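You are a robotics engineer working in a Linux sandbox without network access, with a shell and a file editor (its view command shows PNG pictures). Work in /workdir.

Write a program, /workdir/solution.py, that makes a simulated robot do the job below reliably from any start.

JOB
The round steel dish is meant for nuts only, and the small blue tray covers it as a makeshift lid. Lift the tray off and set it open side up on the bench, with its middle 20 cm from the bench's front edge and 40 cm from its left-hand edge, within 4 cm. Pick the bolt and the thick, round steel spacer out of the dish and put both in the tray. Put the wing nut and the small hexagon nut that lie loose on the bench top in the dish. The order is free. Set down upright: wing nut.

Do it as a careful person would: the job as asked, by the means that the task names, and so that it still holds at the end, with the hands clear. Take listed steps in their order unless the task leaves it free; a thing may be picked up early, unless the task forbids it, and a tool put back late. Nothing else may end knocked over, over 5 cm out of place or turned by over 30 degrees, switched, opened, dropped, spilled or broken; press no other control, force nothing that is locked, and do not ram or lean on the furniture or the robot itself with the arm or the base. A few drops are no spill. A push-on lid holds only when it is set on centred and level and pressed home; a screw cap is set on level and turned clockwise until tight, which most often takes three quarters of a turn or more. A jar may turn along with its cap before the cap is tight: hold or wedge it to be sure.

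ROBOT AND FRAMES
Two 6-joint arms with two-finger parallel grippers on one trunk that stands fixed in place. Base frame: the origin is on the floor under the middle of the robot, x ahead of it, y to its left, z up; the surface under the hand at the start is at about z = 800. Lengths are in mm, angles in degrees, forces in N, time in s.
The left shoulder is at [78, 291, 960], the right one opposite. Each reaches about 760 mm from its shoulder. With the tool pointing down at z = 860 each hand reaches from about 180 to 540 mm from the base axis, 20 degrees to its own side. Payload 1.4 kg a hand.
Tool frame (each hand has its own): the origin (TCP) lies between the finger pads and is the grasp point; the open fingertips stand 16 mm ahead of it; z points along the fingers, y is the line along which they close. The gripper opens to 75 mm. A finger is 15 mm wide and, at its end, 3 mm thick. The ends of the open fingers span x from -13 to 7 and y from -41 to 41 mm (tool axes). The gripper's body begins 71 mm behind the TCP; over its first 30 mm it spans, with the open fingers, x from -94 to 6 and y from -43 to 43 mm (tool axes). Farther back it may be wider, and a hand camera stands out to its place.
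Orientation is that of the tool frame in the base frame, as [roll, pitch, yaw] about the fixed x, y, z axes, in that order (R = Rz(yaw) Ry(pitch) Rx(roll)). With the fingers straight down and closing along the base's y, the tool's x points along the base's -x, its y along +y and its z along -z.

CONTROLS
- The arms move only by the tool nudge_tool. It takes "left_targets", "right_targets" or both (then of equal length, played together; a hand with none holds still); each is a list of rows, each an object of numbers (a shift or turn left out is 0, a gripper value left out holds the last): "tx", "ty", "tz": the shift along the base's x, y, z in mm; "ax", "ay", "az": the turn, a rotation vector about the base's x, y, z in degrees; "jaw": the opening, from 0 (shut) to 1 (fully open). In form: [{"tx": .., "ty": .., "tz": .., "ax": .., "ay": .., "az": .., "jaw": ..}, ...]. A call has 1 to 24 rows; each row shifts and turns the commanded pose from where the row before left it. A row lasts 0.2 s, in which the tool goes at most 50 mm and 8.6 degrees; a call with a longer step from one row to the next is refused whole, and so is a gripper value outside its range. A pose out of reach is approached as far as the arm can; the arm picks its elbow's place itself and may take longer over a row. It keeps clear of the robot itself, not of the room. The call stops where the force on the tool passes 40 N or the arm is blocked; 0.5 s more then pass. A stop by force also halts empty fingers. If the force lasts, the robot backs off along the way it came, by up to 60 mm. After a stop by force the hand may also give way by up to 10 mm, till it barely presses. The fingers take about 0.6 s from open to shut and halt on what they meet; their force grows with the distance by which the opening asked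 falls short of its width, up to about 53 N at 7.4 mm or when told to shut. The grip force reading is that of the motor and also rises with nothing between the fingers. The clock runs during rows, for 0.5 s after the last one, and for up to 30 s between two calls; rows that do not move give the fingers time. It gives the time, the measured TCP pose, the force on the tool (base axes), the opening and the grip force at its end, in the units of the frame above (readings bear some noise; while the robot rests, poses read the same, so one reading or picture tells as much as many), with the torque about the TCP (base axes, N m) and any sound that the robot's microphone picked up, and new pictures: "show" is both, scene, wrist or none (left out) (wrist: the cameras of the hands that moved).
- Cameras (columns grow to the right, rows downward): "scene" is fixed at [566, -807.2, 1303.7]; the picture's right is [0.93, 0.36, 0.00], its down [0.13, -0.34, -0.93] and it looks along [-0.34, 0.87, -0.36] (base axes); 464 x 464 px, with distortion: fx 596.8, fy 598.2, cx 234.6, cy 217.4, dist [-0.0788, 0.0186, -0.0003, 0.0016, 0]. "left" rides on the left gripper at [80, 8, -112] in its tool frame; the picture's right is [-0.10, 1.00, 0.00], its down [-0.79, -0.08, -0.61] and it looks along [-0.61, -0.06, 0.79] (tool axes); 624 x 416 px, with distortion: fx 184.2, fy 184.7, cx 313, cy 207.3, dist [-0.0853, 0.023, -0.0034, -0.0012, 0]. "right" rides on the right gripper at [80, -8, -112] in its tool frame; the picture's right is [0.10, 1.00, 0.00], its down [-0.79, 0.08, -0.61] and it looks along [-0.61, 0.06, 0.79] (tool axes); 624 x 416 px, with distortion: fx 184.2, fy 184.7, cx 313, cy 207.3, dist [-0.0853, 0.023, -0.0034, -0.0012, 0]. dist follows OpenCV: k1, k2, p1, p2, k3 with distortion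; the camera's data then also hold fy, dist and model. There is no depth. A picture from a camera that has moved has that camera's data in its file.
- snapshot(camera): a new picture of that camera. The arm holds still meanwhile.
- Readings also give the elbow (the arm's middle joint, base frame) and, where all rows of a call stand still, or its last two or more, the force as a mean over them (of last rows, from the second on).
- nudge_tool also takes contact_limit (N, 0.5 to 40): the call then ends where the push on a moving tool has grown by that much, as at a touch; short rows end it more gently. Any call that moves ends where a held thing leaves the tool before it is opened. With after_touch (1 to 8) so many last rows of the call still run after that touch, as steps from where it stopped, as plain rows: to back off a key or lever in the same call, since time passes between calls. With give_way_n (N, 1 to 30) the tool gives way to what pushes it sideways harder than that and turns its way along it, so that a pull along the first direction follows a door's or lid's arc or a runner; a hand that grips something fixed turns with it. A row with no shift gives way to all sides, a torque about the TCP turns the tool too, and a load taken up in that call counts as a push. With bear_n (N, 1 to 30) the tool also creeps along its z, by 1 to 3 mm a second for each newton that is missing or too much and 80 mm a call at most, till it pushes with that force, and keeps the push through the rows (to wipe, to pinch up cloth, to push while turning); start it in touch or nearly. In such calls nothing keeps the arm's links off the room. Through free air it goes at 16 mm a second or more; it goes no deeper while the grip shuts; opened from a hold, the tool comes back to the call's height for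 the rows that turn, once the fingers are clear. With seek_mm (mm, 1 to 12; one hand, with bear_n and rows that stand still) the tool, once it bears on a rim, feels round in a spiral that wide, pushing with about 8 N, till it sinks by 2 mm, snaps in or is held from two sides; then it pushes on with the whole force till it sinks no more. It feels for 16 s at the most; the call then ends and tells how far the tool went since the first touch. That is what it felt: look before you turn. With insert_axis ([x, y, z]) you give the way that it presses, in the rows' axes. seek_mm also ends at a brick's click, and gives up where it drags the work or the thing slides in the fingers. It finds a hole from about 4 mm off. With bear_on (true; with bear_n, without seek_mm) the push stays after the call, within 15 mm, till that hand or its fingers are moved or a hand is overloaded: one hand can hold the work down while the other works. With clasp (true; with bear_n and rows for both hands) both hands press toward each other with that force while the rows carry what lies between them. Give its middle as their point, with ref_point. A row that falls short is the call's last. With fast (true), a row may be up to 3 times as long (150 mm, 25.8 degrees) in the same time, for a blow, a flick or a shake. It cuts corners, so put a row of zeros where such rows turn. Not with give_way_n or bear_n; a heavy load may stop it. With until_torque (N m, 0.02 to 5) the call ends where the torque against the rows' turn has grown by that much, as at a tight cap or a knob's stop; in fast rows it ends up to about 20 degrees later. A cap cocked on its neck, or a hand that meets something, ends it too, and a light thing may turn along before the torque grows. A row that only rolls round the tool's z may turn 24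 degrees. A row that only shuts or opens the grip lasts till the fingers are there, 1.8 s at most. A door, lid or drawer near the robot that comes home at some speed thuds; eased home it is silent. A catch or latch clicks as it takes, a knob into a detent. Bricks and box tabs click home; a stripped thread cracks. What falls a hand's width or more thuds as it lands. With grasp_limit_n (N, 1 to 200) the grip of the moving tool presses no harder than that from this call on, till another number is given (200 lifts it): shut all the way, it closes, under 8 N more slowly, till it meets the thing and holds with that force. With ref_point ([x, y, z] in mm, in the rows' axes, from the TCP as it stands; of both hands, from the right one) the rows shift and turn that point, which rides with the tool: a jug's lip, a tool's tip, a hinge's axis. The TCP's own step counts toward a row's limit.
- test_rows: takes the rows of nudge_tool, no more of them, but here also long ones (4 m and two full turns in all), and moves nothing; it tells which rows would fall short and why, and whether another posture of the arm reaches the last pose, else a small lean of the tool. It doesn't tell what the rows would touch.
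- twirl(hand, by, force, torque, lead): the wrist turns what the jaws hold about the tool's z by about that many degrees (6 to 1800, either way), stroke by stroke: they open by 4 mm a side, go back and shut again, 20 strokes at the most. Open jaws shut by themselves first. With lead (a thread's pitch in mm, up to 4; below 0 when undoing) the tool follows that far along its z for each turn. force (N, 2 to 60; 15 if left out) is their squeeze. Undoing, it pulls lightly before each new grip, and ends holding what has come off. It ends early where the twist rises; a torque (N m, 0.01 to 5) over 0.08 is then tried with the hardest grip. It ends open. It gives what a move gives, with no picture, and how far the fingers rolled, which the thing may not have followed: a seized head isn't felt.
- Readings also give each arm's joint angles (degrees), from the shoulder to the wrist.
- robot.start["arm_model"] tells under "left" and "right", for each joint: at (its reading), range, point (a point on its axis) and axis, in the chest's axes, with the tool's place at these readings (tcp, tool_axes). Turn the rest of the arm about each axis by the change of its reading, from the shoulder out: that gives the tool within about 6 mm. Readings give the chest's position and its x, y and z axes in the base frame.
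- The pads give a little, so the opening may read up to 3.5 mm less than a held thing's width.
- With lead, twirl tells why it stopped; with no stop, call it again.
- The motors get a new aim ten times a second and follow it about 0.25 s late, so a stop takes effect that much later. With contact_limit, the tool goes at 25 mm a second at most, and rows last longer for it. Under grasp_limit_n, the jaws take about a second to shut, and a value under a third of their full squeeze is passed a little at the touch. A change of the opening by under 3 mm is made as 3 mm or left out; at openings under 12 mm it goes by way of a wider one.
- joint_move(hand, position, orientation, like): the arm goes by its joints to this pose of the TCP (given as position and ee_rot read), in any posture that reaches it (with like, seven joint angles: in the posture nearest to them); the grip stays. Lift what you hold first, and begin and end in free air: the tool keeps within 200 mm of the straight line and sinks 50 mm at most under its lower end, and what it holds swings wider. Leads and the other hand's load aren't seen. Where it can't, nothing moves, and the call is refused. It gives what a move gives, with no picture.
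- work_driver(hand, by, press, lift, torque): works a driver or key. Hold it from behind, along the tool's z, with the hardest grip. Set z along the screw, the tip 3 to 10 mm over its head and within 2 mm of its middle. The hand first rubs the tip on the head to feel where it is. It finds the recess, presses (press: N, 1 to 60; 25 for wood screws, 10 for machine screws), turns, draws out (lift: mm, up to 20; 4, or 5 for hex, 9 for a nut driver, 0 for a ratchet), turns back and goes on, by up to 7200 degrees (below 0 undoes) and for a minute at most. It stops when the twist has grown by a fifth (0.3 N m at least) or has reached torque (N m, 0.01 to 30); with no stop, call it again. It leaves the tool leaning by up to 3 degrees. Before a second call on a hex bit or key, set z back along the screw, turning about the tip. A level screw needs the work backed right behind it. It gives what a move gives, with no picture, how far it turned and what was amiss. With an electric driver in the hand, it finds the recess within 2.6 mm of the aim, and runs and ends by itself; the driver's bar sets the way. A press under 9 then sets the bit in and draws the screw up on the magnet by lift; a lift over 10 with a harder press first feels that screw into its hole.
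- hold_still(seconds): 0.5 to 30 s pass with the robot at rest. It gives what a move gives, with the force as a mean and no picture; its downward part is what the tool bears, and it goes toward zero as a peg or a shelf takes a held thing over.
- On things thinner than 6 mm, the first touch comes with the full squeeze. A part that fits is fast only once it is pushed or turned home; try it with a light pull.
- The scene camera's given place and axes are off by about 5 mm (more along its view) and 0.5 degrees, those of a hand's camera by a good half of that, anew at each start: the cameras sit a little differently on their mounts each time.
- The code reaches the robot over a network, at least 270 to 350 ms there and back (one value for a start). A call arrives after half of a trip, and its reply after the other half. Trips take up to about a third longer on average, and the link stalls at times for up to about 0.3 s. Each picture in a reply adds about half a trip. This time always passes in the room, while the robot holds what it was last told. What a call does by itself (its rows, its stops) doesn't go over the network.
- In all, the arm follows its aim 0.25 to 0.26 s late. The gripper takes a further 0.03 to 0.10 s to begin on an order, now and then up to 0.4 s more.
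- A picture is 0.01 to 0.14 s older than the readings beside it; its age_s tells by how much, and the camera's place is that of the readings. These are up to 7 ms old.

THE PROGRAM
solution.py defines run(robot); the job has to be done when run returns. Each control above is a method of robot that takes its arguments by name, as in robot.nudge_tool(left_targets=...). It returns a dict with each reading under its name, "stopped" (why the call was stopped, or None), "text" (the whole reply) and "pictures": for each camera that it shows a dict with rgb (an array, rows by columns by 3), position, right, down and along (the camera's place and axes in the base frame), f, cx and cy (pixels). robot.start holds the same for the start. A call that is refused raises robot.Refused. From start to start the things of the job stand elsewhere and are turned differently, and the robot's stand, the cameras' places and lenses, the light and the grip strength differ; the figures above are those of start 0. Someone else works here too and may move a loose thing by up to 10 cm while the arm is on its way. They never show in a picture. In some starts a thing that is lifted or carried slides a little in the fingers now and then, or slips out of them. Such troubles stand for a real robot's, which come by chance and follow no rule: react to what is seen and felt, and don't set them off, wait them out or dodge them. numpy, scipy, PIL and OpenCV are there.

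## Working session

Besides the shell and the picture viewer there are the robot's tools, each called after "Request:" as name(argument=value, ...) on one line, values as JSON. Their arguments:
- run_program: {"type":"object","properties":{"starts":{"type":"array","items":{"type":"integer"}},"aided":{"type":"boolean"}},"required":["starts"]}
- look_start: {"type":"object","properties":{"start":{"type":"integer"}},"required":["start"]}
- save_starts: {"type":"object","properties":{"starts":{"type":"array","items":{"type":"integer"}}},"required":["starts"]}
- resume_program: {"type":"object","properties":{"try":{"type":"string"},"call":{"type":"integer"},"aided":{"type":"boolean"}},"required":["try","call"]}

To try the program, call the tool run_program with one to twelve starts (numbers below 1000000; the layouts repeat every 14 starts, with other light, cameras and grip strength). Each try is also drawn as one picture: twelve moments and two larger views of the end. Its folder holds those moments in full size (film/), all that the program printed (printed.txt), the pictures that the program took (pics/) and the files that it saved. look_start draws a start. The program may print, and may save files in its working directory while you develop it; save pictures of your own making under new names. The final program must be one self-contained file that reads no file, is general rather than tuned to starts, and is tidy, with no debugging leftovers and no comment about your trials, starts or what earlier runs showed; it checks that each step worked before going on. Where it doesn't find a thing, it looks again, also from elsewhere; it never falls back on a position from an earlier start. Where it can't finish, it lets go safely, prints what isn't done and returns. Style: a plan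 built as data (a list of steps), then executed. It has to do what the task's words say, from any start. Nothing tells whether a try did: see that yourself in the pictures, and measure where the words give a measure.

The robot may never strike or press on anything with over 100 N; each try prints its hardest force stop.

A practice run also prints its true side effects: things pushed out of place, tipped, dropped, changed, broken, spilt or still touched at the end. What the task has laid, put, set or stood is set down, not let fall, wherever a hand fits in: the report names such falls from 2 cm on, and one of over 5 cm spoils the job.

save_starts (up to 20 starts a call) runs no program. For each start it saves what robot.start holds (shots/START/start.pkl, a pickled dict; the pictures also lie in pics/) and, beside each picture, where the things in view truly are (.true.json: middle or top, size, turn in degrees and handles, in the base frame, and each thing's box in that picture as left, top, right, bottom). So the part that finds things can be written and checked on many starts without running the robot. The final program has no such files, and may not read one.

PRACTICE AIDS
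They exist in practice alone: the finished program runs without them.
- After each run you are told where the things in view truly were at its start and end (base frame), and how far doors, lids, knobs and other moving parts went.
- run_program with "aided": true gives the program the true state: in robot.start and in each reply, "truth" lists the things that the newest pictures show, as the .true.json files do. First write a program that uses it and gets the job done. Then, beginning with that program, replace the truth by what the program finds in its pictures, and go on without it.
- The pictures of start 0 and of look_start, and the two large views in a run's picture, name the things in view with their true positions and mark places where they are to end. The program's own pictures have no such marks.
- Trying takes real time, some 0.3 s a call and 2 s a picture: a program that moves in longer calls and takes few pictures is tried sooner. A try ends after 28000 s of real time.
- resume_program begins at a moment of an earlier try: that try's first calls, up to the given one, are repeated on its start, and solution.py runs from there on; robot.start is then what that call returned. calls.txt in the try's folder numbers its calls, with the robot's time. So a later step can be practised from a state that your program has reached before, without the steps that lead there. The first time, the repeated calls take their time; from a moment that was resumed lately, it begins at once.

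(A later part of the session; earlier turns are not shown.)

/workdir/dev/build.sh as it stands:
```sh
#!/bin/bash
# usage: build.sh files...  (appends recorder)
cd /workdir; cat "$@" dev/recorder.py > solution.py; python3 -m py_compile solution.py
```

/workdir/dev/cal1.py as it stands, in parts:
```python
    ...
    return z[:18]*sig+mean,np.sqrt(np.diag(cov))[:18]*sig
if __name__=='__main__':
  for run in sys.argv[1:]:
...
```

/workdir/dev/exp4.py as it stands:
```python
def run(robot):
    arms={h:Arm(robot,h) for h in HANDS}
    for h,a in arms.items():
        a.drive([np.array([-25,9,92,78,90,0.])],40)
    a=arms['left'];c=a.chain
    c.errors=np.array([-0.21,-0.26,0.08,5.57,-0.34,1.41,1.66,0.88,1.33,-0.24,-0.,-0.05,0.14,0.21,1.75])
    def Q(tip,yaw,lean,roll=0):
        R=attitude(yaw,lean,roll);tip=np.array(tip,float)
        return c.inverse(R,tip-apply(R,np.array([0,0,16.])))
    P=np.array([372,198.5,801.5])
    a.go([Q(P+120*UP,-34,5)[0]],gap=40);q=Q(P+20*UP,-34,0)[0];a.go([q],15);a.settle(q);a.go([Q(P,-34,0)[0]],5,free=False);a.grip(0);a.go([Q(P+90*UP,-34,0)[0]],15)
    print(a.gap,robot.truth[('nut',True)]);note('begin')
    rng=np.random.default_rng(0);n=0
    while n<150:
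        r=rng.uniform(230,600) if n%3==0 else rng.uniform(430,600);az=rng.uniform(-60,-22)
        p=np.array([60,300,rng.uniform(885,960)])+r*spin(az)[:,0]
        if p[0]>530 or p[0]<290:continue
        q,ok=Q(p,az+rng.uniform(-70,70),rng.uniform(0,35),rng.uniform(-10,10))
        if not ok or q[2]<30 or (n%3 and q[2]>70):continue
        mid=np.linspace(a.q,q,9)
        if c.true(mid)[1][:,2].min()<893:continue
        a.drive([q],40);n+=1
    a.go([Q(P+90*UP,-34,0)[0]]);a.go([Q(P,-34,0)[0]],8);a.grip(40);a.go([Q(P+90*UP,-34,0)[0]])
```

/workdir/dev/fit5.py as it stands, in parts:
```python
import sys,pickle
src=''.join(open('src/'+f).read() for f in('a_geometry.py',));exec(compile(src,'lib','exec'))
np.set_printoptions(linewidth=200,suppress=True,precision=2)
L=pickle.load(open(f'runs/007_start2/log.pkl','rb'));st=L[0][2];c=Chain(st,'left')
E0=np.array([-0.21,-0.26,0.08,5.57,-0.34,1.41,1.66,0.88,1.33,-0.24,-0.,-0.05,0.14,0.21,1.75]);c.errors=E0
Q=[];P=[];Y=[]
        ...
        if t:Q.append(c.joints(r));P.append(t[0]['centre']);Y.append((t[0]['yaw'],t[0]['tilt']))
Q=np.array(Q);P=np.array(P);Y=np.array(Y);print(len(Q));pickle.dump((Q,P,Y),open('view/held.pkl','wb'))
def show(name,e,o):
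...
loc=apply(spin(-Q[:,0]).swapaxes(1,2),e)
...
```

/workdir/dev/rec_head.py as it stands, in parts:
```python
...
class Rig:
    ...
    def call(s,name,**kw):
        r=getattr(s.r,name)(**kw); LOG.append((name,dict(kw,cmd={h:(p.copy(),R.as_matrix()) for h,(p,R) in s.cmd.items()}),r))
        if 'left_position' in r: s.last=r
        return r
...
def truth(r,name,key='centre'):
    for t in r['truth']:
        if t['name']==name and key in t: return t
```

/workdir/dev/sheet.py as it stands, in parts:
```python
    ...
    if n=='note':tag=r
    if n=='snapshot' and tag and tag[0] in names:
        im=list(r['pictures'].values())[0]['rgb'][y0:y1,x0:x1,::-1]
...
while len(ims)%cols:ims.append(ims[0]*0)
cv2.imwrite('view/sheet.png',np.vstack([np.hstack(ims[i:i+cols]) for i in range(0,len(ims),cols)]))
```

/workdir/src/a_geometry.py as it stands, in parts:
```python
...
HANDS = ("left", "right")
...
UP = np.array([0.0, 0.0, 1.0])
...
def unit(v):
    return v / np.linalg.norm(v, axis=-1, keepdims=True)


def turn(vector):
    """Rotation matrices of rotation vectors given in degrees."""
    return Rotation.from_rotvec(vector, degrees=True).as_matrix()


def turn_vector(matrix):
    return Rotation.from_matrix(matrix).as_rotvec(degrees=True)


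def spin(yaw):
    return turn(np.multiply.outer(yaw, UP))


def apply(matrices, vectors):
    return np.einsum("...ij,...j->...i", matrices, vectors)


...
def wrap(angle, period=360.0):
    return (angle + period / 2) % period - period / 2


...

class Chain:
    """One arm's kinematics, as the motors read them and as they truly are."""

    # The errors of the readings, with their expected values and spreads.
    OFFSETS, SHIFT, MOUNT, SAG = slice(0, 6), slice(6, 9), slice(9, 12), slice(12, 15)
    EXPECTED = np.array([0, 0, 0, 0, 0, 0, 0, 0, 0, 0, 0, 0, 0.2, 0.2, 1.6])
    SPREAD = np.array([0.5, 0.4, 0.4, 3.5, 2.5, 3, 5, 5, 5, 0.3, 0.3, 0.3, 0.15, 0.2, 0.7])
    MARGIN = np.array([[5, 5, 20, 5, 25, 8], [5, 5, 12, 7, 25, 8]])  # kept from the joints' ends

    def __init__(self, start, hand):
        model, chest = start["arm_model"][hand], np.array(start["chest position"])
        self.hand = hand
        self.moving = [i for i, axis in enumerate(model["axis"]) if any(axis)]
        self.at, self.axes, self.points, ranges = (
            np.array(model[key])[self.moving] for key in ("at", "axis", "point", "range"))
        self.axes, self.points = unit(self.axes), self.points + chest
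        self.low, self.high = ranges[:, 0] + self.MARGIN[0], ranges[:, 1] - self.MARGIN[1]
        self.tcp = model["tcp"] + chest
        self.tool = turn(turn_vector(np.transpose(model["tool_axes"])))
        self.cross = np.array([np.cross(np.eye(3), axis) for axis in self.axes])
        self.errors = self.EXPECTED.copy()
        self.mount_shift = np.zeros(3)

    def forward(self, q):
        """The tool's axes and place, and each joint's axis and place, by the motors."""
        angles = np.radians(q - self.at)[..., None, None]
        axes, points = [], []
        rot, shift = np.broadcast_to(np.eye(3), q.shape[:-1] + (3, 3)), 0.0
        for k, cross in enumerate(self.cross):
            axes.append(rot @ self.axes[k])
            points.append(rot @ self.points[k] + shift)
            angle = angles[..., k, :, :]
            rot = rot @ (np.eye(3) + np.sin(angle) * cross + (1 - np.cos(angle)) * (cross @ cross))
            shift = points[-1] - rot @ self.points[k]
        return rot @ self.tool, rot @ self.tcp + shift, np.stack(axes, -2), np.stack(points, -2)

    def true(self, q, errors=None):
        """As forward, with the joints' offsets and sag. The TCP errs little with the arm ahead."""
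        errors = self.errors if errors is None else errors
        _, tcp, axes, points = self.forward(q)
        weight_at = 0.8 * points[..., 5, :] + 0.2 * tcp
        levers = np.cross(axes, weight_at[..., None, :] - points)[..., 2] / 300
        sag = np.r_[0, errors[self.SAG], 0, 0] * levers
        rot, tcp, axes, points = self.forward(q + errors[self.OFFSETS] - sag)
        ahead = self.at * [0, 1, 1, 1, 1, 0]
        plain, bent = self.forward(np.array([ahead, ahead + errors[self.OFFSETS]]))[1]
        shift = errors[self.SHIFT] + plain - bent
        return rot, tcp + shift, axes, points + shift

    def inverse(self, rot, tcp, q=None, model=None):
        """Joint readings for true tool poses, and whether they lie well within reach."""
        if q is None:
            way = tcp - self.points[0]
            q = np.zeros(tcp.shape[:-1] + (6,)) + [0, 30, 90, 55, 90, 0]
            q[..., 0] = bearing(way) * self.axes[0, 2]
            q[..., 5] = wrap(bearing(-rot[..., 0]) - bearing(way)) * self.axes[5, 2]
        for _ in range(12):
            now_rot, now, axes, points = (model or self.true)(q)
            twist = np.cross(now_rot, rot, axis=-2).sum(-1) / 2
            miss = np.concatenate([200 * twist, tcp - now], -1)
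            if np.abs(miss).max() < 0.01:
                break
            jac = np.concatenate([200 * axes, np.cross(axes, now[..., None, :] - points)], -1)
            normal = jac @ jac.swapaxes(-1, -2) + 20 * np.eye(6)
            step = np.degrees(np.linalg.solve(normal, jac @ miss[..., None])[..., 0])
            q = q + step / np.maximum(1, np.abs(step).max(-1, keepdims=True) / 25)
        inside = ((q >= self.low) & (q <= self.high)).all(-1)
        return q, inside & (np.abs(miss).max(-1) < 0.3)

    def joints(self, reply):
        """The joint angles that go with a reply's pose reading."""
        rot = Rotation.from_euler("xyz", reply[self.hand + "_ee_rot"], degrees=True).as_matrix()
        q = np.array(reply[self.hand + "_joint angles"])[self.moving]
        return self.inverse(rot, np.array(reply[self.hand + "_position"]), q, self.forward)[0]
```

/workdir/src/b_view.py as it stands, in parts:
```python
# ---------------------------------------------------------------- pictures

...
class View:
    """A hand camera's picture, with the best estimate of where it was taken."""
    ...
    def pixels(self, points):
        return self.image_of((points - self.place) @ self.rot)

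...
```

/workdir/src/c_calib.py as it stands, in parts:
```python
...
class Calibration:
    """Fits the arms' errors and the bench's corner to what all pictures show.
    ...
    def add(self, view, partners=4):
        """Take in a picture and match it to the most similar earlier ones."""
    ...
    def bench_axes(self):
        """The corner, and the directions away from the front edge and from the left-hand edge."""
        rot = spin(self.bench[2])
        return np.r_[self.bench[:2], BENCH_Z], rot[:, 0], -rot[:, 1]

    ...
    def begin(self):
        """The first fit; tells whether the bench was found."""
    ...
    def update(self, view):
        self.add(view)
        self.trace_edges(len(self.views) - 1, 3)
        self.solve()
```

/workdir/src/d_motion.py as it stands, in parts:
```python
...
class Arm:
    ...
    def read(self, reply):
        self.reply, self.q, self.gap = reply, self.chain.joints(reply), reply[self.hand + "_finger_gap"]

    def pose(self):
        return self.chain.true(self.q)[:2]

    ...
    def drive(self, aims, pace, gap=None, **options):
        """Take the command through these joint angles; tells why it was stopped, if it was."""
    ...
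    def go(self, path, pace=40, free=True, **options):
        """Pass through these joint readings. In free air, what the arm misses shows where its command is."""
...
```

```bash
cd /workdir; cat >> dev/fit5.py <<'E'
print('----')
q=c.joints(st);R,p=c.forward(q)[:2];t=0;k=0
for i,(n,kw,r) in enumerate(L):
    if n!='nudge_tool':continue
    dt=r['time_s']-t;t=r['time_s']
    if 'left_targets' not in kw:continue
    for row in kw['left_targets']:
        v=np.array([row.get(x,0) for x in('tx','ty','tz','ax','ay','az')],float);p=p+v[:3];R=turn(v[3:])@R
    q=c.joints(r);a=c.inverse(R,p,q,c.forward)[0]
    if k<len(Q) and np.allclose(q,Q[k]):
        if k in(44,45,46,47,48,72,73,74,75,129,130,131,132,137,138,139,146,147,148): print(k,len(kw['left_targets']),'dt %.1f'%dt,q.round(1),'aim-q',a-q,'res',loc[k],r['left_contact_force'],np.array(r['left_joint angles'])[c.moving]-q,[l for l in r['text'].split('\n') if 'reach' in l])
        k+=1
E
python3 dev/fit5.py | sed -n '/----/,$p' | cut -c1-300
```

```text
----
44 14 dt 3.7 [ 28.5  22.4  90.8  40.9  75.4 -35.2] aim-q [ 0.04 -0.83 -0.12  0.15 -0.37 -0.38] res [-0.26 -1.09 -1.08] [1.6, 0.5, -0.7] [-0.05 -0.11  0.13 -0.11  0.    0.02] []
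45 6 dt 2.1 [ 41.4  50.   35.   60.7  75.1 -12.7] aim-q [-0.03  1.65 -2.64  2.07 -0.16  0.27] res [10.06  0.7  20.59] [-8.7, 8.2, -5.2] [ 0.03 -0.04  0.03 -0.02  0.03 -0.01] []
46 5 dt 1.9 [ 41.2  53.7  36.7  63.5  63.5 -44.1] aim-q [-0.22  0.99 -1.9   1.36 -0.43 -0.4 ] res [2.83 1.45 0.17] [-8.0, 5.1, -3.2] [-0.02  0.09 -0.11  0.01 -0.09 -0.  ] []
47 7 dt 2.2 [40.  14.  93.9 37.  89.4 -3.8] aim-q [-0.23 -0.44 -0.02  0.27  0.31  0.33] res [-13.97   0.5  -18.79] [4.4, -3.2, 0.7] [-0.05 -0.01 -0.07  0.03  0.08 -0.  ] []
48 4 dt 1.7 [ 41.6  39.5  62.6  64.1  93.5 -12.2] aim-q [ 0.15  1.04 -1.51  1.23  0.87 -0.21] res [-0.87 -1.46 -0.23] [-6.9, 6.0, -2.6] [-0.02 -0.03  0.08 -0.1  -0.03 -0.11] []
72 10 dt 2.9 [ 36.5  37.5  70.   54.1  89.3 -46.8] aim-q [-0.31  0.94 -0.82  0.56 -0.41 -0.48] res [-0.12 -0.45 -1.71] [0.4, -0.2, 0.6] [-0.01 -0.08  0.12 -0.11 -0.   -0.04] []
73 7 dt 2.3 [40.5 57.1 33.8 75.9 84.   6.6] aim-q [ 0.2   1.53 -2.07  3.4  -0.14  0.34] res [12.2  -1.43 14.12] [-4.0, 4.4, -2.9] [-0.02 -0.    0.1  -0.02  0.02 -0.  ] []
74 5 dt 2.0 [ 44.5  41.9  57.2  48.6  87.7 -13.2] aim-q [ 0.07 -0.91  0.6  -0.28  0.46 -0.25] res [ -9.98  -1.25 -14.78] [9.2, -8.6, 3.1] [-0.03 -0.07 -0.03  0.03  0.02 -0.02] []
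75 8 dt 2.6 [39.8 51.1 46.8 59.9 92.6 36.6] aim-q [-0.33  0.6  -0.5   0.68  0.2   0.31] res [ 0.7   0.33 -0.16] [-0.9, 1.2, -0.2] [-0.01 -0.09  0.1  -0.09 -0.02 -0.01] []
129 7 dt 2.5 [35.6 37.2 53.8 75.2 94.7 22.3] aim-q [-0.18  0.55 -0.33  0.29 -0.23 -0.18] res [-0.48  1.55 -0.59] [-9.7, 6.5, -5.0] [-0.03 -0.05  0.06 -0.14  0.05 -0.05] []
130 10 dt 3.0 [ 35.8  55.4  33.3  69.   69.3 -41.3] aim-q [ 0.04  0.4   0.2   0.32 -0.51 -0.44] res [ 7.95 -0.99  4.2 ] [-10.2, 6.9, -3.5] [-0.02 -0.16  0.36 -0.15 -0.04 -0.01] []
131 8 dt 2.5 [ 38.7   7.2 101.7  66.4  77.9 -54.5] aim-q [ 0.1  -0.88  0.96 -0.27  0.31 -0.58] res [-26.64  -1.3  -22.7 ] [4.7, -3.7, 0.9] [-0.02 -0.01 -0.03  0.05  0.03  0.03] []
132 5 dt 1.9 [ 42.4  29.1  69.   65.5  59.3 -66.7] aim-q [ 0.17  0.74 -0.95  1.26 -0.25 -0.26] res [ 0.31 -0.53 -0.68] [-6.8, 5.3, -3.0] [ 0.02 -0.05 -0.04  0.01  0.07  0.03] []
137 11 dt 3.1 [ 51.8  16.6  96.4  33.3 110.7  29.9] aim-q [ 0.21 -0.77  0.3  -0.29  0.67  0.65] res [ 1.35 -1.27  0.47] [0.9, 1.4, -0.3] [ 0.01 -0.06  0.14 -0.05 -0.   -0.09] []
138 6 dt 2.0 [25.1 55.7 34.5 76.3 98.  24.4] aim-q [-0.21  2.12 -2.39  2.36 -0.25  0.07] res [23.05 -1.87 24.2 ] [-13.2, 6.6, -2.2] [ 0.02 -0.16  0.29 -0.2  -0.   -0.06] []
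139 13 dt 3.5 [ 37.8  50.4  38.2  75.6  79.9 -60.8] aim-q [ 0.19 -0.58 -0.49  0.36 -0.4  -0.2 ] res [ 2.36 -1.64  0.85] [-0.6, -0.2, -0.7] [ 0.04 -0.1   0.08 -0.08  0.04 -0.01] []
146 7 dt 2.2 [ 40.9  -9.7 131.3  27.5  99.1  13.7] aim-q [ 0.19 -1.03  0.66 -0.5   0.08 -0.09] res [0.76 0.41 0.04] [3.5, -4.9, 1.5] [ 0.04 -0.1   0.05 -0.04 -0.03 -0.03] []
147 9 dt 2.8 [ 26.1  49.6  37.4  72.6 100.8  16.9] aim-q [-0.12  1.11 -1.08  1.38  0.4   0.39] res [17.55  2.16 23.08] [-12.6, 5.6, -5.4] [ 0.03 -0.15  0.41 -0.27 -0.07 -0.05] []
148 7 dt 2.3 [ 36.9  30.3  69.   61.1  81.7 -19.4] aim-q [ 0.19 -0.61  0.25  0.13 -0.1  -0.25] res [-1.78 -1.65 -2.11] [8.3, -5.8, 2.2] [ 0.03  0.03 -0.02 -0.    0.07 -0.01] []
```

```bash
cd /workdir; cat > dev/fit6.py <<'E'
import sys,pickle
src=''.join(open('src/'+f).read() for f in('a_geometry.py',));exec(compile(src,'lib','exec'))
np.set_printoptions(linewidth=200,suppress=True,precision=2)
L=pickle.load(open(f'runs/007_start2/log.pkl','rb'));st=L[0][2];c=Chain(st,'left')
E0=np.array([-0.21,-0.26,0.08,5.57,-0.34,1.41,1.66,0.88,1.33,-0.24,-0.,-0.05,0.14,0.21,1.75]);c.errors=E0
Q,P,Y=pickle.load(open('view/held.pkl','rb'))
D=np.diff(Q,axis=0,prepend=Q[:1]);S=np.tanh(D/0.5)
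ok=(Q[:,2]>48)&(np.roll(Q[:,2],1)>42)
Q,P,S,D=Q[ok],P[ok],S[ok],D[ok];print(len(Q))
def run(name,extra,n):
    def f(x):
        R,p=c.true(Q+extra(x[18:]),x[3:18])[:2];return np.r_[(p+R@x[:3]-P).ravel()/0.6,(x[3:18]-E0)/Chain.SPREAD*np.array([1,1,1,10,10,10]+[1]*9),(x[:3]-[0,0,13.5])/1,x[18:]/1]
    x=least_squares(f,np.r_[0,0,13,E0,np.zeros(n)],loss='cauchy',f_scale=2).x;e=f(x)[:3*len(Q)].reshape(-1,3)*0.6
    loc=apply(spin(-Q[:,0]).swapaxes(1,2),e);print(name,x[:3],x[3:18],x[18:],'\n   rms',loc.std(0),'mad',1.48*np.median(np.abs(loc),0));return loc
run('plain',lambda x:0,0)
loc=run('play',lambda x:S*x,6)
for i in np.argsort(-np.linalg.norm(loc,axis=1))[:6]:print(Q[i].round(),D[i].round(),loc[i])
E
python3 dev/fit6.py
```

```text
101
plain [ 0.62 -0.61 11.74] [-0.14  0.13 -0.1   6.48 -0.44  1.45 -1.03  0.11 -0.04 -0.24 -0.   -0.05  0.2   0.05  0.4 ] [] 
   rms [1.37 1.13 1.48] mad [0.68 1.37 1.03]
play [ 0.55 -0.75 12.79] [-0.19  0.3  -0.43  6.17 -0.49  1.46 -0.02  1.49  1.27 -0.24  0.   -0.05  0.19  0.21  0.66] [-0.12 -0.06  0.01 -0.02 -0.11 -0.23] 
   rms [1.38 0.87 1.46] mad [0.7  0.76 1.1 ]
[21. 48. 51. 71. 87. 33.] [-23.  23. -30.  12.  -8. -13.] [ 8.87 -2.02  7.3 ]
[ 47.  35.  68.  59.  80. -51.] [ 16. -11.  20. -16.  14.   9.] [-8.25  2.35 -7.88]
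[ 62.  39.  64.  53. 104.  57.] [ 30.   3.   2. -15.   3.  -5.] [0.78 1.78 2.53]
[ 38.  38.  63.  51. 111.  57.] [-10.  12. -27.  11.  44. 122.] [ 0.16 -0.19 -2.61]
[ 24.  42.  57.  59.  80. -20.] [-32.   0.  -4. -10.  -5.  26.] [ 0.93 -2.12 -1.01]
[ 22.  26. 110.  38.  90. -14.] [  0.   7.  11. -19.   0.   0.] [ 0.89 -0.55 -2.25]
```

```bash
cd /workdir; python3 - <<'E'
s=open('dev/exp4.py').read()
i=s.index("    rng=");j=s.index("    a.go([Q(P+90*UP,-34,0)[0]]);a.go([Q(P,")
s=s[:i]+'''    c.errors=np.array([-0.14,0.13,-0.1,6.48,-0.44,1.45,-1.03,0.11,-0.04,-0.24,-0.,-0.05,0.2,0.05,0.4])
    def res():
        R,p=a.pose();return (spin(-a.q[0]).T@(p+R@[0.6,-0.6,11.7]-robot.truth[('nut',True)]['centre']))[::2].round(1)
    A=np.array([44.,24.5,81,59,95,46]);B=np.array([31,46,51,71,87,33.]);C=np.array([38.7,7.2,101.7,66.4,77.9,-54.5]);D=np.array([35.8,55.4,33.3,69.,69.3,-41.3])
    for pace in(40,15):
      for q in(A,B,A,D,C,D,A):
        a.drive([q],pace);out=[res()]
        for k in range(4):
            a.read(robot.hold_still(seconds=0.5 if k<3 else 3));out.append(res())
        print(pace,q[2],*out)
'''+s[j:]
open('dev/exp5.py','w').write(s)
E
dev/build.sh src/a_geometry.py src/b_view.py src/c_calib.py src/d_motion.py dev/exp5.py
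```

```text
(no output)
```

Request:
run_program(starts=[2], aided=true)

```text
start 2: the program ran to its end; ended at 176 s after 81 calls; force stops 0; side effects: none; picture: runs/008_start2/film.png
truly, at the start (base frame, mm): fuse tray middle [424.0, 20.0, 850.0], turned -90.0 degrees; workbench top top [500.0, -40.0, 800.0], turned -90.0 degrees; fuse tray top [424.0, 20.0, 845.0], turned -90.0 degrees; wing nut middle [316.0, 159.0, 810.0], turned 37.0 degrees; nut dish top [424.0, 20.0, 814.0], turned -90.0 degrees; nut middle [368.0, 199.0, 804.0], turned 146.0 degrees; steel parts dish middle [424.0, 20.0, 821.0], turned -90.0 degrees; insulating tape middle [524.0, 190.0, 809.0], turned -90.0 degrees; flat screwdriver middle [589.0, 10.0, 815.0], turned -94.0 degrees; sponge middle [550.0, -350.0, 816.0]; cross screwdriver middle [644.0, 0.0, 815.0], turned -82.0 degrees
truly, at the end (base frame, mm): fuse tray middle [424.0, 20.0, 850.0], turned -90.0 degrees; workbench top top [500.0, -40.0, 800.0], turned -90.0 degrees; fuse tray top [424.0, 20.0, 845.0], turned -90.0 degrees; steel spacer middle [424.0, -10.0, 821.0], turned -90.0 degrees; wing nut middle [316.0, 159.0, 810.0], turned 37.0 degrees; nut dish top [424.0, 20.0, 814.0], turned -90.0 degrees; nut middle [371.0, 199.0, 804.0], turned 147.0 degrees; insulating tape middle [524.0, 190.0, 809.0], turned -90.0 degrees; steel parts dish middle [424.0, 20.0, 821.0], turned -90.0 degrees; flat screwdriver middle [589.0, 10.0, 815.0], turned -94.0 degrees; sponge middle [550.0, -350.0, 816.0]; mains lead plug middle [583.0, -450.0, 825.0], turned -90.0 degrees; cross screwdriver middle [644.0, 0.0, 815.0], turned -82.0 degrees; bench socket knob middle [620.0, -525.0, 832.0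], turned to 45.0 degrees (shut -45.0, open 45.0); spare breaker middle [718.0, 420.0, 1065.0], turned -90.0 degrees
truly, parts that move: third spare breaker switch turns from 0 (shut) to 76 (open) degrees: -0 at the start, -0 to -0 on the way, -0 at the end; second spare breaker switch turns from 0 (shut) to 76 (open) degrees: -0 at the start, -0 to -0 on the way, -0 at the end; bench socket knob turns from -45 (shut) to 45 (open) degrees: 45 at the start, 45 to 45 on the way, 45 at the end; fan start button slides from 0 (shut) to 4 (open) mm: -0 at the start, -0 to -0 on the way, -0 at the end; fan stop button slides from 0 (shut) to 4 (open) mm: -0 at the start, -0 to -0 on the way, -0 at the end
15.1 {'name': 'nut', 'centre': [369.0, 199.0, 892.0], 'size': [19.0, 16.0, 8.0], 'yaw': 147.0, 'tilt': 0, 'foot_top_z': [888.0, 896.0]}
40 81.0 [-0.5 -0. ] [-0.4  1. ] [-0.3  0. ] [-0.3  0. ] [-0.2  0.1]
40 51.0 [8.9 9.2] [0.9 0.9] [1.  0.9] [1.1 1. ] [0.4 0.2]
40 81.0 [-8.  -7.6] [0.3 1.6] [0.2 1.5] [0.2 1.5] [0.  1.4]
40 33.3 [16.9 21.3] [6.2 2.1] [6.3 2.2] [5.4 2.2] [5.6 2.3]
40 101.7 [-25.2 -19.6] [-0.4  1.2] [-0.5  2.1] [-0.5  2.1] [0.7 2.1]
40 33.3 [17.5 25.1] [4.8 1.8] [5.2 1.3] [5.2 1.3] [5.3 1.4]
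40 81.0 [-7.1 -6.2] [0.1 1.8] [0.7 1.7] [0.7 1.7] [0.6 1.8]
15 81.0 [0.5 1.8] [0.4 1.7] [0.4 1.7] [0.4 1.7] [0.1 1.7]
15 51.0 [ 0.8 -0.1] [ 0.5 -0. ] [ 0.5 -0. ] [ 0.6 -0. ] [0.7 0.1]
15 81.0 [-0.1  1.6] [-0.   1.3] [-0.1  1.3] [-0.1  1.3] [-0.2  1.3]
15 33.3 [8.2 6.7] [5.8 1.8] [5.8 1.8] [5.8 1.8] [5.9 1.7]
15 101.7 [-0.7  1.5] [-0.6  1.5] [-0.7  1.5] [0.  1.4] [-0.1  1.4]
15 33.3 [12.9 14.8] [5.  2.1] [5.1 2.1] [5.1 2.2] [5.2 2.4]
15 81.0 [0.3 1.3] [0.2 1.2] [0.2 1.2] [0.1 1.2] [0.8 1.3]
```

```bash
cd /workdir; cat > dev/replay.py <<'E'
import sys,pickle,time,os
def lib(*files):
    src=''.join(open('/workdir/src/'+f).read() for f in files);exec(compile(src,'lib','exec'),globals())
lib('a_geometry.py','b_view.py','c_calib.py')
np.set_printoptions(linewidth=200,suppress=True,precision=2)
def load(run):
    L=pickle.load(open(f'/workdir/runs/{run}/log.pkl','rb'));st=L[0][2]
    ch={h:Chain(st,h) for h in HANDS};cal=Calibration(list(ch.values()));last=st;out={};T={}
    for i,(n,k,r) in enumerate(L):
        if n=='note':continue
        for t in r.get('truth',[]):T[(t['name'],'centre' in t)]=t
        if 'left_position' in r:last=r
        if n=='snapshot':
            v=View({**last,'pictures':r['pictures']},ch[k['camera']]);v.truth=dict(T);v.index=i;out[i]=v
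            if len(out)<=12:
                cal.add(v,12)
                if len(out)==12:cal.begin()
            else:cal.update(v)
    return cal,out
def crop(v,centre,half,scale,curves=()):
    c=v.pixels(np.array(centre,float));M=np.array([[scale,0,half*scale-c[0]*scale],[0,scale,half*scale-c[1]*scale]])
    im=cv2.warpAffine(v.rgb[...,::-1],M,(2*half*scale,)*2,flags=cv2.INTER_CUBIC)
    for P in curves:
        for p in v.pixels(P)@M[:,:2].T+M[:,2]:cv2.circle(im,tuple(np.round(p*16).astype(int)),16,(0,0,255),-1,cv2.LINE_AA,4)
    cv2.putText(im,str(v.index),(4,16),0,0.55,(0,255,255),1);return im
def tile(ims,cols,name='view/sheet.png'):
    ims=list(ims)
    while len(ims)%cols:ims.append(ims[0]*0)
    cv2.imwrite('/workdir/'+name,np.vstack([np.hstack(ims[i:i+cols]) for i in range(0,len(ims),cols)]))
if __name__=='__main__':
    t=time.time();cal,V=load(sys.argv[1]);print(time.time()-t,cal.bench)
    for c in cal.chains:print(c.errors)
    for i,v in V.items():print(i,v.chain.hand,v.q[2].round(),v.slack)
    cal.sift=None;pickle.dump((cal,V),open('/workdir/view/%s.pkl'%sys.argv[1],'wb'))
E
python3 dev/replay.py 005_start2 | awk 'NR<4 || NR%3==0'
```

```text
18.616590976715088 [241.24 261.47  -0.05]
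[-0.29  0.37 -0.33  5.78 -0.14  2.17  0.61  2.98  2.96 -0.05 -0.2   0.58  0.25  0.01  2.61]
[-0.21 -0.28 -0.56 -2.87  1.16  0.16 -0.61 -2.98  3.96  0.    0.27 -0.39  0.51 -0.    1.15]
8 left 80.0 [ 0.16 -0.02  0.13  0.    0.52  0.07]
14 left 109.0 [-0.06 -0.05  0.02  0.68 -0.01 -0.68]
21 right 80.0 [ 0.09  0.1  -0.2   0.   -0.72 -0.16]
27 right 108.0 [ 0.05 -0.1  -0.14  0.24 -0.17 -0.17]
41 right 58.0 [-0.1   0.    0.09  0.37  0.38 -0.64]
50 right 50.0 [-0.22  0.07 -0.03  0.2   0.39 -0.14]
65 right 90.0 [ 0.03  0.1  -0.03  0.05 -0.74 -0.08]
75 left 92.0 [-0.03  0.03 -0.22 -0.1  -0.57  0.92]
85 right 41.0 [-0.05 -0.03  0.09 -0.54  0.37  0.03]
94 right 53.0 [-0.14 -0.15 -0.07  0.34 -0.25  0.33]
103 right 82.0 [ 0.04  0.02  0.1  -0.29  0.96  0.03]
118 right 74.0 [ 0.08 -0.   -0.02 -0.06 -0.3   0.1 ]
131 right 45.0 [-0.07 -0.09 -0.1   0.17 -0.21  0.12]
140 right 38.0 [-0.07 -0.11 -0.03 -0.2  -0.28 -0.1 ]
153 right 65.0 [ 0.1  -0.02  0.02  0.18 -0.43  0.06]
163 left 106.0 [-0.01  0.01 -0.1  -0.46 -0.57  0.22]
176 left 110.0 [-0.07  0.03 -0.1  -0.49 -0.02  0.49]
190 left 45.0 [ 0.28 -0.13 -0.11 -0.03 -0.14 -0.31]
200 left 112.0 [-0.17  0.06 -0.16  0.02 -0.55 -0.52]
211 left 124.0 [-0.05  0.09  0.08  0.44  0.44 -0.05]
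220 left 70.0 [ 0.12 -0.08  0.09  0.74  0.33  0.28]
231 left 56.0 [ 0.12 -0.09 -0.   -1.1  -0.19  0.09]
```

```bash
cd /workdir; cat > dev/z1.py <<'E'
from replay import *
import __main__,replay
for k in('Calibration','View','Chain'):setattr(__main__,k,getattr(replay,k))
cal,V=pickle.load(open('/workdir/view/005_start2.pkl','rb'))
corner,back,right=cal.bench_axes();G=np.c_[back,-right,UP];W=lambda p:corner+G@(np.array(p,float)-[240,260,800])
ims=[]
for i in(163,170,173,176,179,100,97,203,208,211):ims.append(crop(V[i],W([316,159,808]),30,6))
for i in(170,173,194,228,224):ims.append(crop(V[i],W(V[i].truth[('nut',True)]['centre']),30,6))
tile(ims,5)
E
cd dev; python3 z1.py
```

```text
(no output)
```

View /workdir/view/sheet.png

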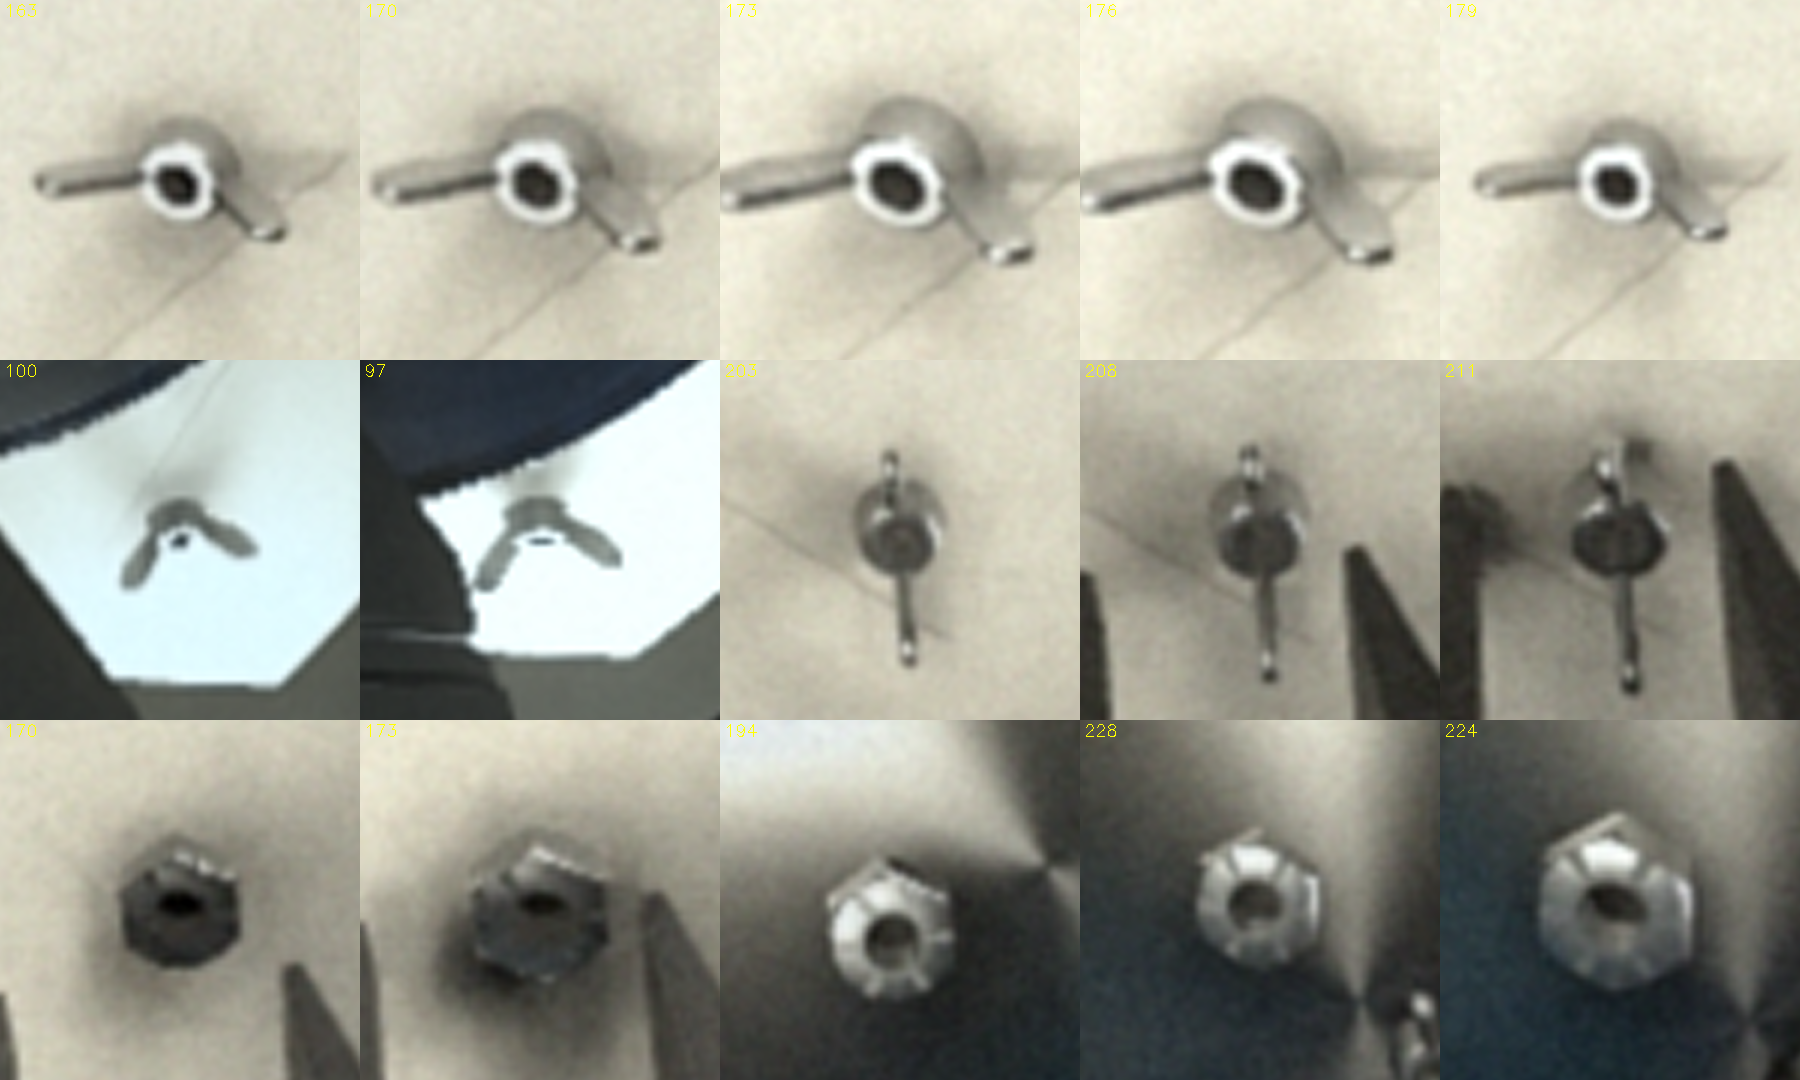

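```bash
cd /workdir; cp src/a_geometry.py dev/a_geometry_old.py; python3 - <<'E'
s=open('src/a_geometry.py').read()
i=s.index("class Chain:")
s=s[:i]+'''class Chain:
    """One arm's kinematics, as the motors read them and as they truly are."""

    # The errors of the readings, with their expected values and spreads.
    OFFSETS, SHIFT, MOUNT, SAG = slice(0, 6), slice(6, 9), slice(9, 12), slice(12, 15)
    EXPECTED = np.array([0, 0, 0, 0, 0, 0, 0, 0, 0, 0, 0, 0, 0.2, 0.2, 1.3])
    SPREAD = np.array([0.5, 0.4, 0.4, 3.5, 2.5, 3, 5, 5, 5, 0.3, 0.3, 0.3, 0.15, 0.2, 0.7])
    MARGIN = np.array([[5, 5, 36, 5, 25, 8], [5, 5, 12, 3, 25, 8]])  # kept from the joints' ends

    def __init__(self, start, hand):
        model, chest = start["arm_model"][hand], np.array(start["chest position"])
        self.hand = hand
        moving = [i for i, axis in enumerate(model["axis"]) if any(axis)]
        self.at, self.axes, self.points, ranges = (
            np.array(model[key])[moving] for key in ("at", "axis", "point", "range"))
        self.axes, self.points = unit(self.axes), self.points + chest
        self.low, self.high = ranges[:, 0] + self.MARGIN[0], ranges[:, 1] - self.MARGIN[1]
        self.tcp = model["tcp"] + chest
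        self.tool = turn(turn_vector(np.transpose(model["tool_axes"])))
        self.errors = self.EXPECTED.copy()
        self.mount_shift = np.zeros(3)

    def about(self, joint, degrees):
        """Rotation matrices about a joint's axis."""
        cross, angle = np.cross(np.eye(3), self.axes[joint]), np.radians(degrees)[..., None, None]
        return np.eye(3) + np.sin(angle) * cross + (1 - np.cos(angle)) * (cross @ cross)

    def angle(self, joint, a, b):
        """The turn about a joint's axis that takes direction a to b."""
        axis = self.axes[joint]
        return np.degrees(np.arctan2(np.cross(a, b) @ axis, (a * b).sum(-1) - (a @ axis) * (b @ axis)))

    def forward(self, q):
        """The tool's axes and place, and each joint's axis and place, by the motors."""
        axes, points = [], []
        rot, shift = np.broadcast_to(np.eye(3), q.shape[:-1] + (3, 3)), 0.0
        for k in range(6):
            axes.append(rot @ self.axes[k])
            points.append(rot @ self.points[k] + shift)
            rot = rot @ self.about(k, q[..., k] - self.at[k])
            shift = points[-1] - rot @ self.points[k]
        return rot @ self.tool, rot @ self.tcp + shift, np.stack(axes, -2), np.stack(points, -2)

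    def backward(self, rot, tcp):
        """The joint angles of tool poses, elbow up. Joints 1 to 3 are parallel; 4 and 5 cross."""
        base, shoulder, elbow, wrist, hand = *self.points[:4], self.points[5]
        crossing = hand + self.axes[5] * ((self.points[4] - hand) @ self.axes[5])
        moved = rot @ self.tool.T
        target = tcp + moved @ (crossing - self.tcp) - base
        swing = self.angle(0, crossing - base, target)
        undo = self.about(0, -swing)
        moved, target = undo @ moved, base + apply(undo, target)
        pitch = self.angle(1, np.cross(self.axes[1], self.axes[5]), np.cross(self.axes[1], moved @ self.axes[5]))
        moved = self.about(1, -pitch) @ moved
        tilt = self.angle(4, self.axes[5], moved @ self.axes[5])
        roll = self.angle(5, self.axes[4], self.about(4, -tilt) @ moved @ self.axes[4])
        span = target - self.about(1, pitch) @ (crossing - wrist) - shoulder
        upper, fore = elbow - shoulder, wrist - elbow
        cosine = ((span ** 2).sum(-1) - upper @ upper - fore @ fore) / (2 * np.linalg.norm(upper) * np.linalg.norm(fore))
        bend = np.degrees(np.arccos(cosine.clip(-1, 1))) - self.angle(1, upper, fore)
        lift = self.angle(1, upper + self.about(1, bend) @ fore, span)
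        return wrap(self.at + np.stack([swing, lift, bend, pitch - lift - bend, tilt, roll], -1))

    def bias(self, q, errors):
        """How far the joints are off their readings, by offsets and sag."""
        _, tcp, axes, points = self.forward(q)
        weight_at = 0.8 * points[..., 5, :] + 0.2 * tcp
        levers = np.cross(axes, weight_at[..., None, :] - points)[..., 2] / 300
        return errors[self.OFFSETS] - np.r_[0, errors[self.SAG], 0, 0] * levers

    def shift(self, errors):
        """The shift that leaves the TCP's reading nearly right with the arm straight ahead."""
        ahead = self.at * [0, 1, 1, 1, 1, 0]
        plain, bent = self.forward(np.array([ahead, ahead + errors[self.OFFSETS]]))[1]
        return errors[self.SHIFT] + plain - bent

    def true(self, q, errors=None):
        """The tool's true axes and place at these joint readings."""
        errors = self.errors if errors is None else errors
        rot, tcp = self.forward(q + self.bias(q, errors))[:2]
        return rot, tcp + self.shift(errors)

    def inverse(self, rot, tcp):
        """Joint readings for true tool poses, and by how many degrees they stay inside the margins."""
        q = self.backward(rot, tcp - self.shift(self.errors))
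        q = q - self.bias(q - self.errors[self.OFFSETS], self.errors)
        both = np.array([q, self.backward(rot, tcp)])
        return q, np.minimum(both - self.low, self.high - both).min((0, -1))

    def joints(self, reply):
        """The joint angles that go with a reply's pose reading."""
        rot = Rotation.from_euler("xyz", reply[self.hand + "_ee_rot"], degrees=True).as_matrix()
        return self.backward(rot, np.array(reply[self.hand + "_position"]))


'''
open('src/a_geometry.py','w').write(s)
E
cat > dev/t_ik.py <<'E'
from replay import *
L=pickle.load(open('/workdir/runs/005_start2/log.pkl','rb'));st=L[0][2]
for h in HANDS:
    c=Chain(st,h);c.errors=np.array([-0.21,-0.26,0.08,5.57,-0.34,1.41,1.66,0.88,1.33,-0.24,-0.,-0.05,0.14,0.21,1.75])
    rng=np.random.default_rng(0);q=rng.uniform([-30,0,40,0,60,-100],[60,60,130,80,120,100],(20000,6))
    R,p=c.forward(q)[:2];t=time.time();q2=c.backward(R,p);t1=time.time()-t;R2,p2=c.forward(q2)[:2]
    ok=np.linalg.norm((p-c.points[0])[:,:2],axis=1)>220
    print(t1,np.abs(q2-q)[ok].max(0),np.abs(p2-p)[ok].max())
    R,p=c.true(q);t=time.time();q2,m=c.inverse(R,p);print(time.time()-t,np.abs(q2-q)[ok].max(0),np.abs(c.true(q2)[1]-p)[ok].max())
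    print(np.array([c.joints(r)-np.array(r[h+'_joint angles'])[[0,1,3,4,5,6]] for n,k,r in L if n=='nudge_tool']).std(0))
E
cd dev; python3 t_ik.py
```

```text
0.01916217803955078 [0.   0.   0.   0.01 0.   0.  ] 0.014328152948451134
0.07247161865234375 [0.   0.   0.   0.02 0.   0.  ] 0.05969085923743478
[0.04 0.07 0.11 0.07 0.03 0.04]
0.01724839210510254 [0.   0.01 0.01 0.   0.   0.  ] 0.018535362545321732
0.06922745704650879 [0.   0.01 0.01 0.01 0.   0.  ] 0.05864197016603612
[0.04 0.06 0.08 0.06 0.03 0.05]
```

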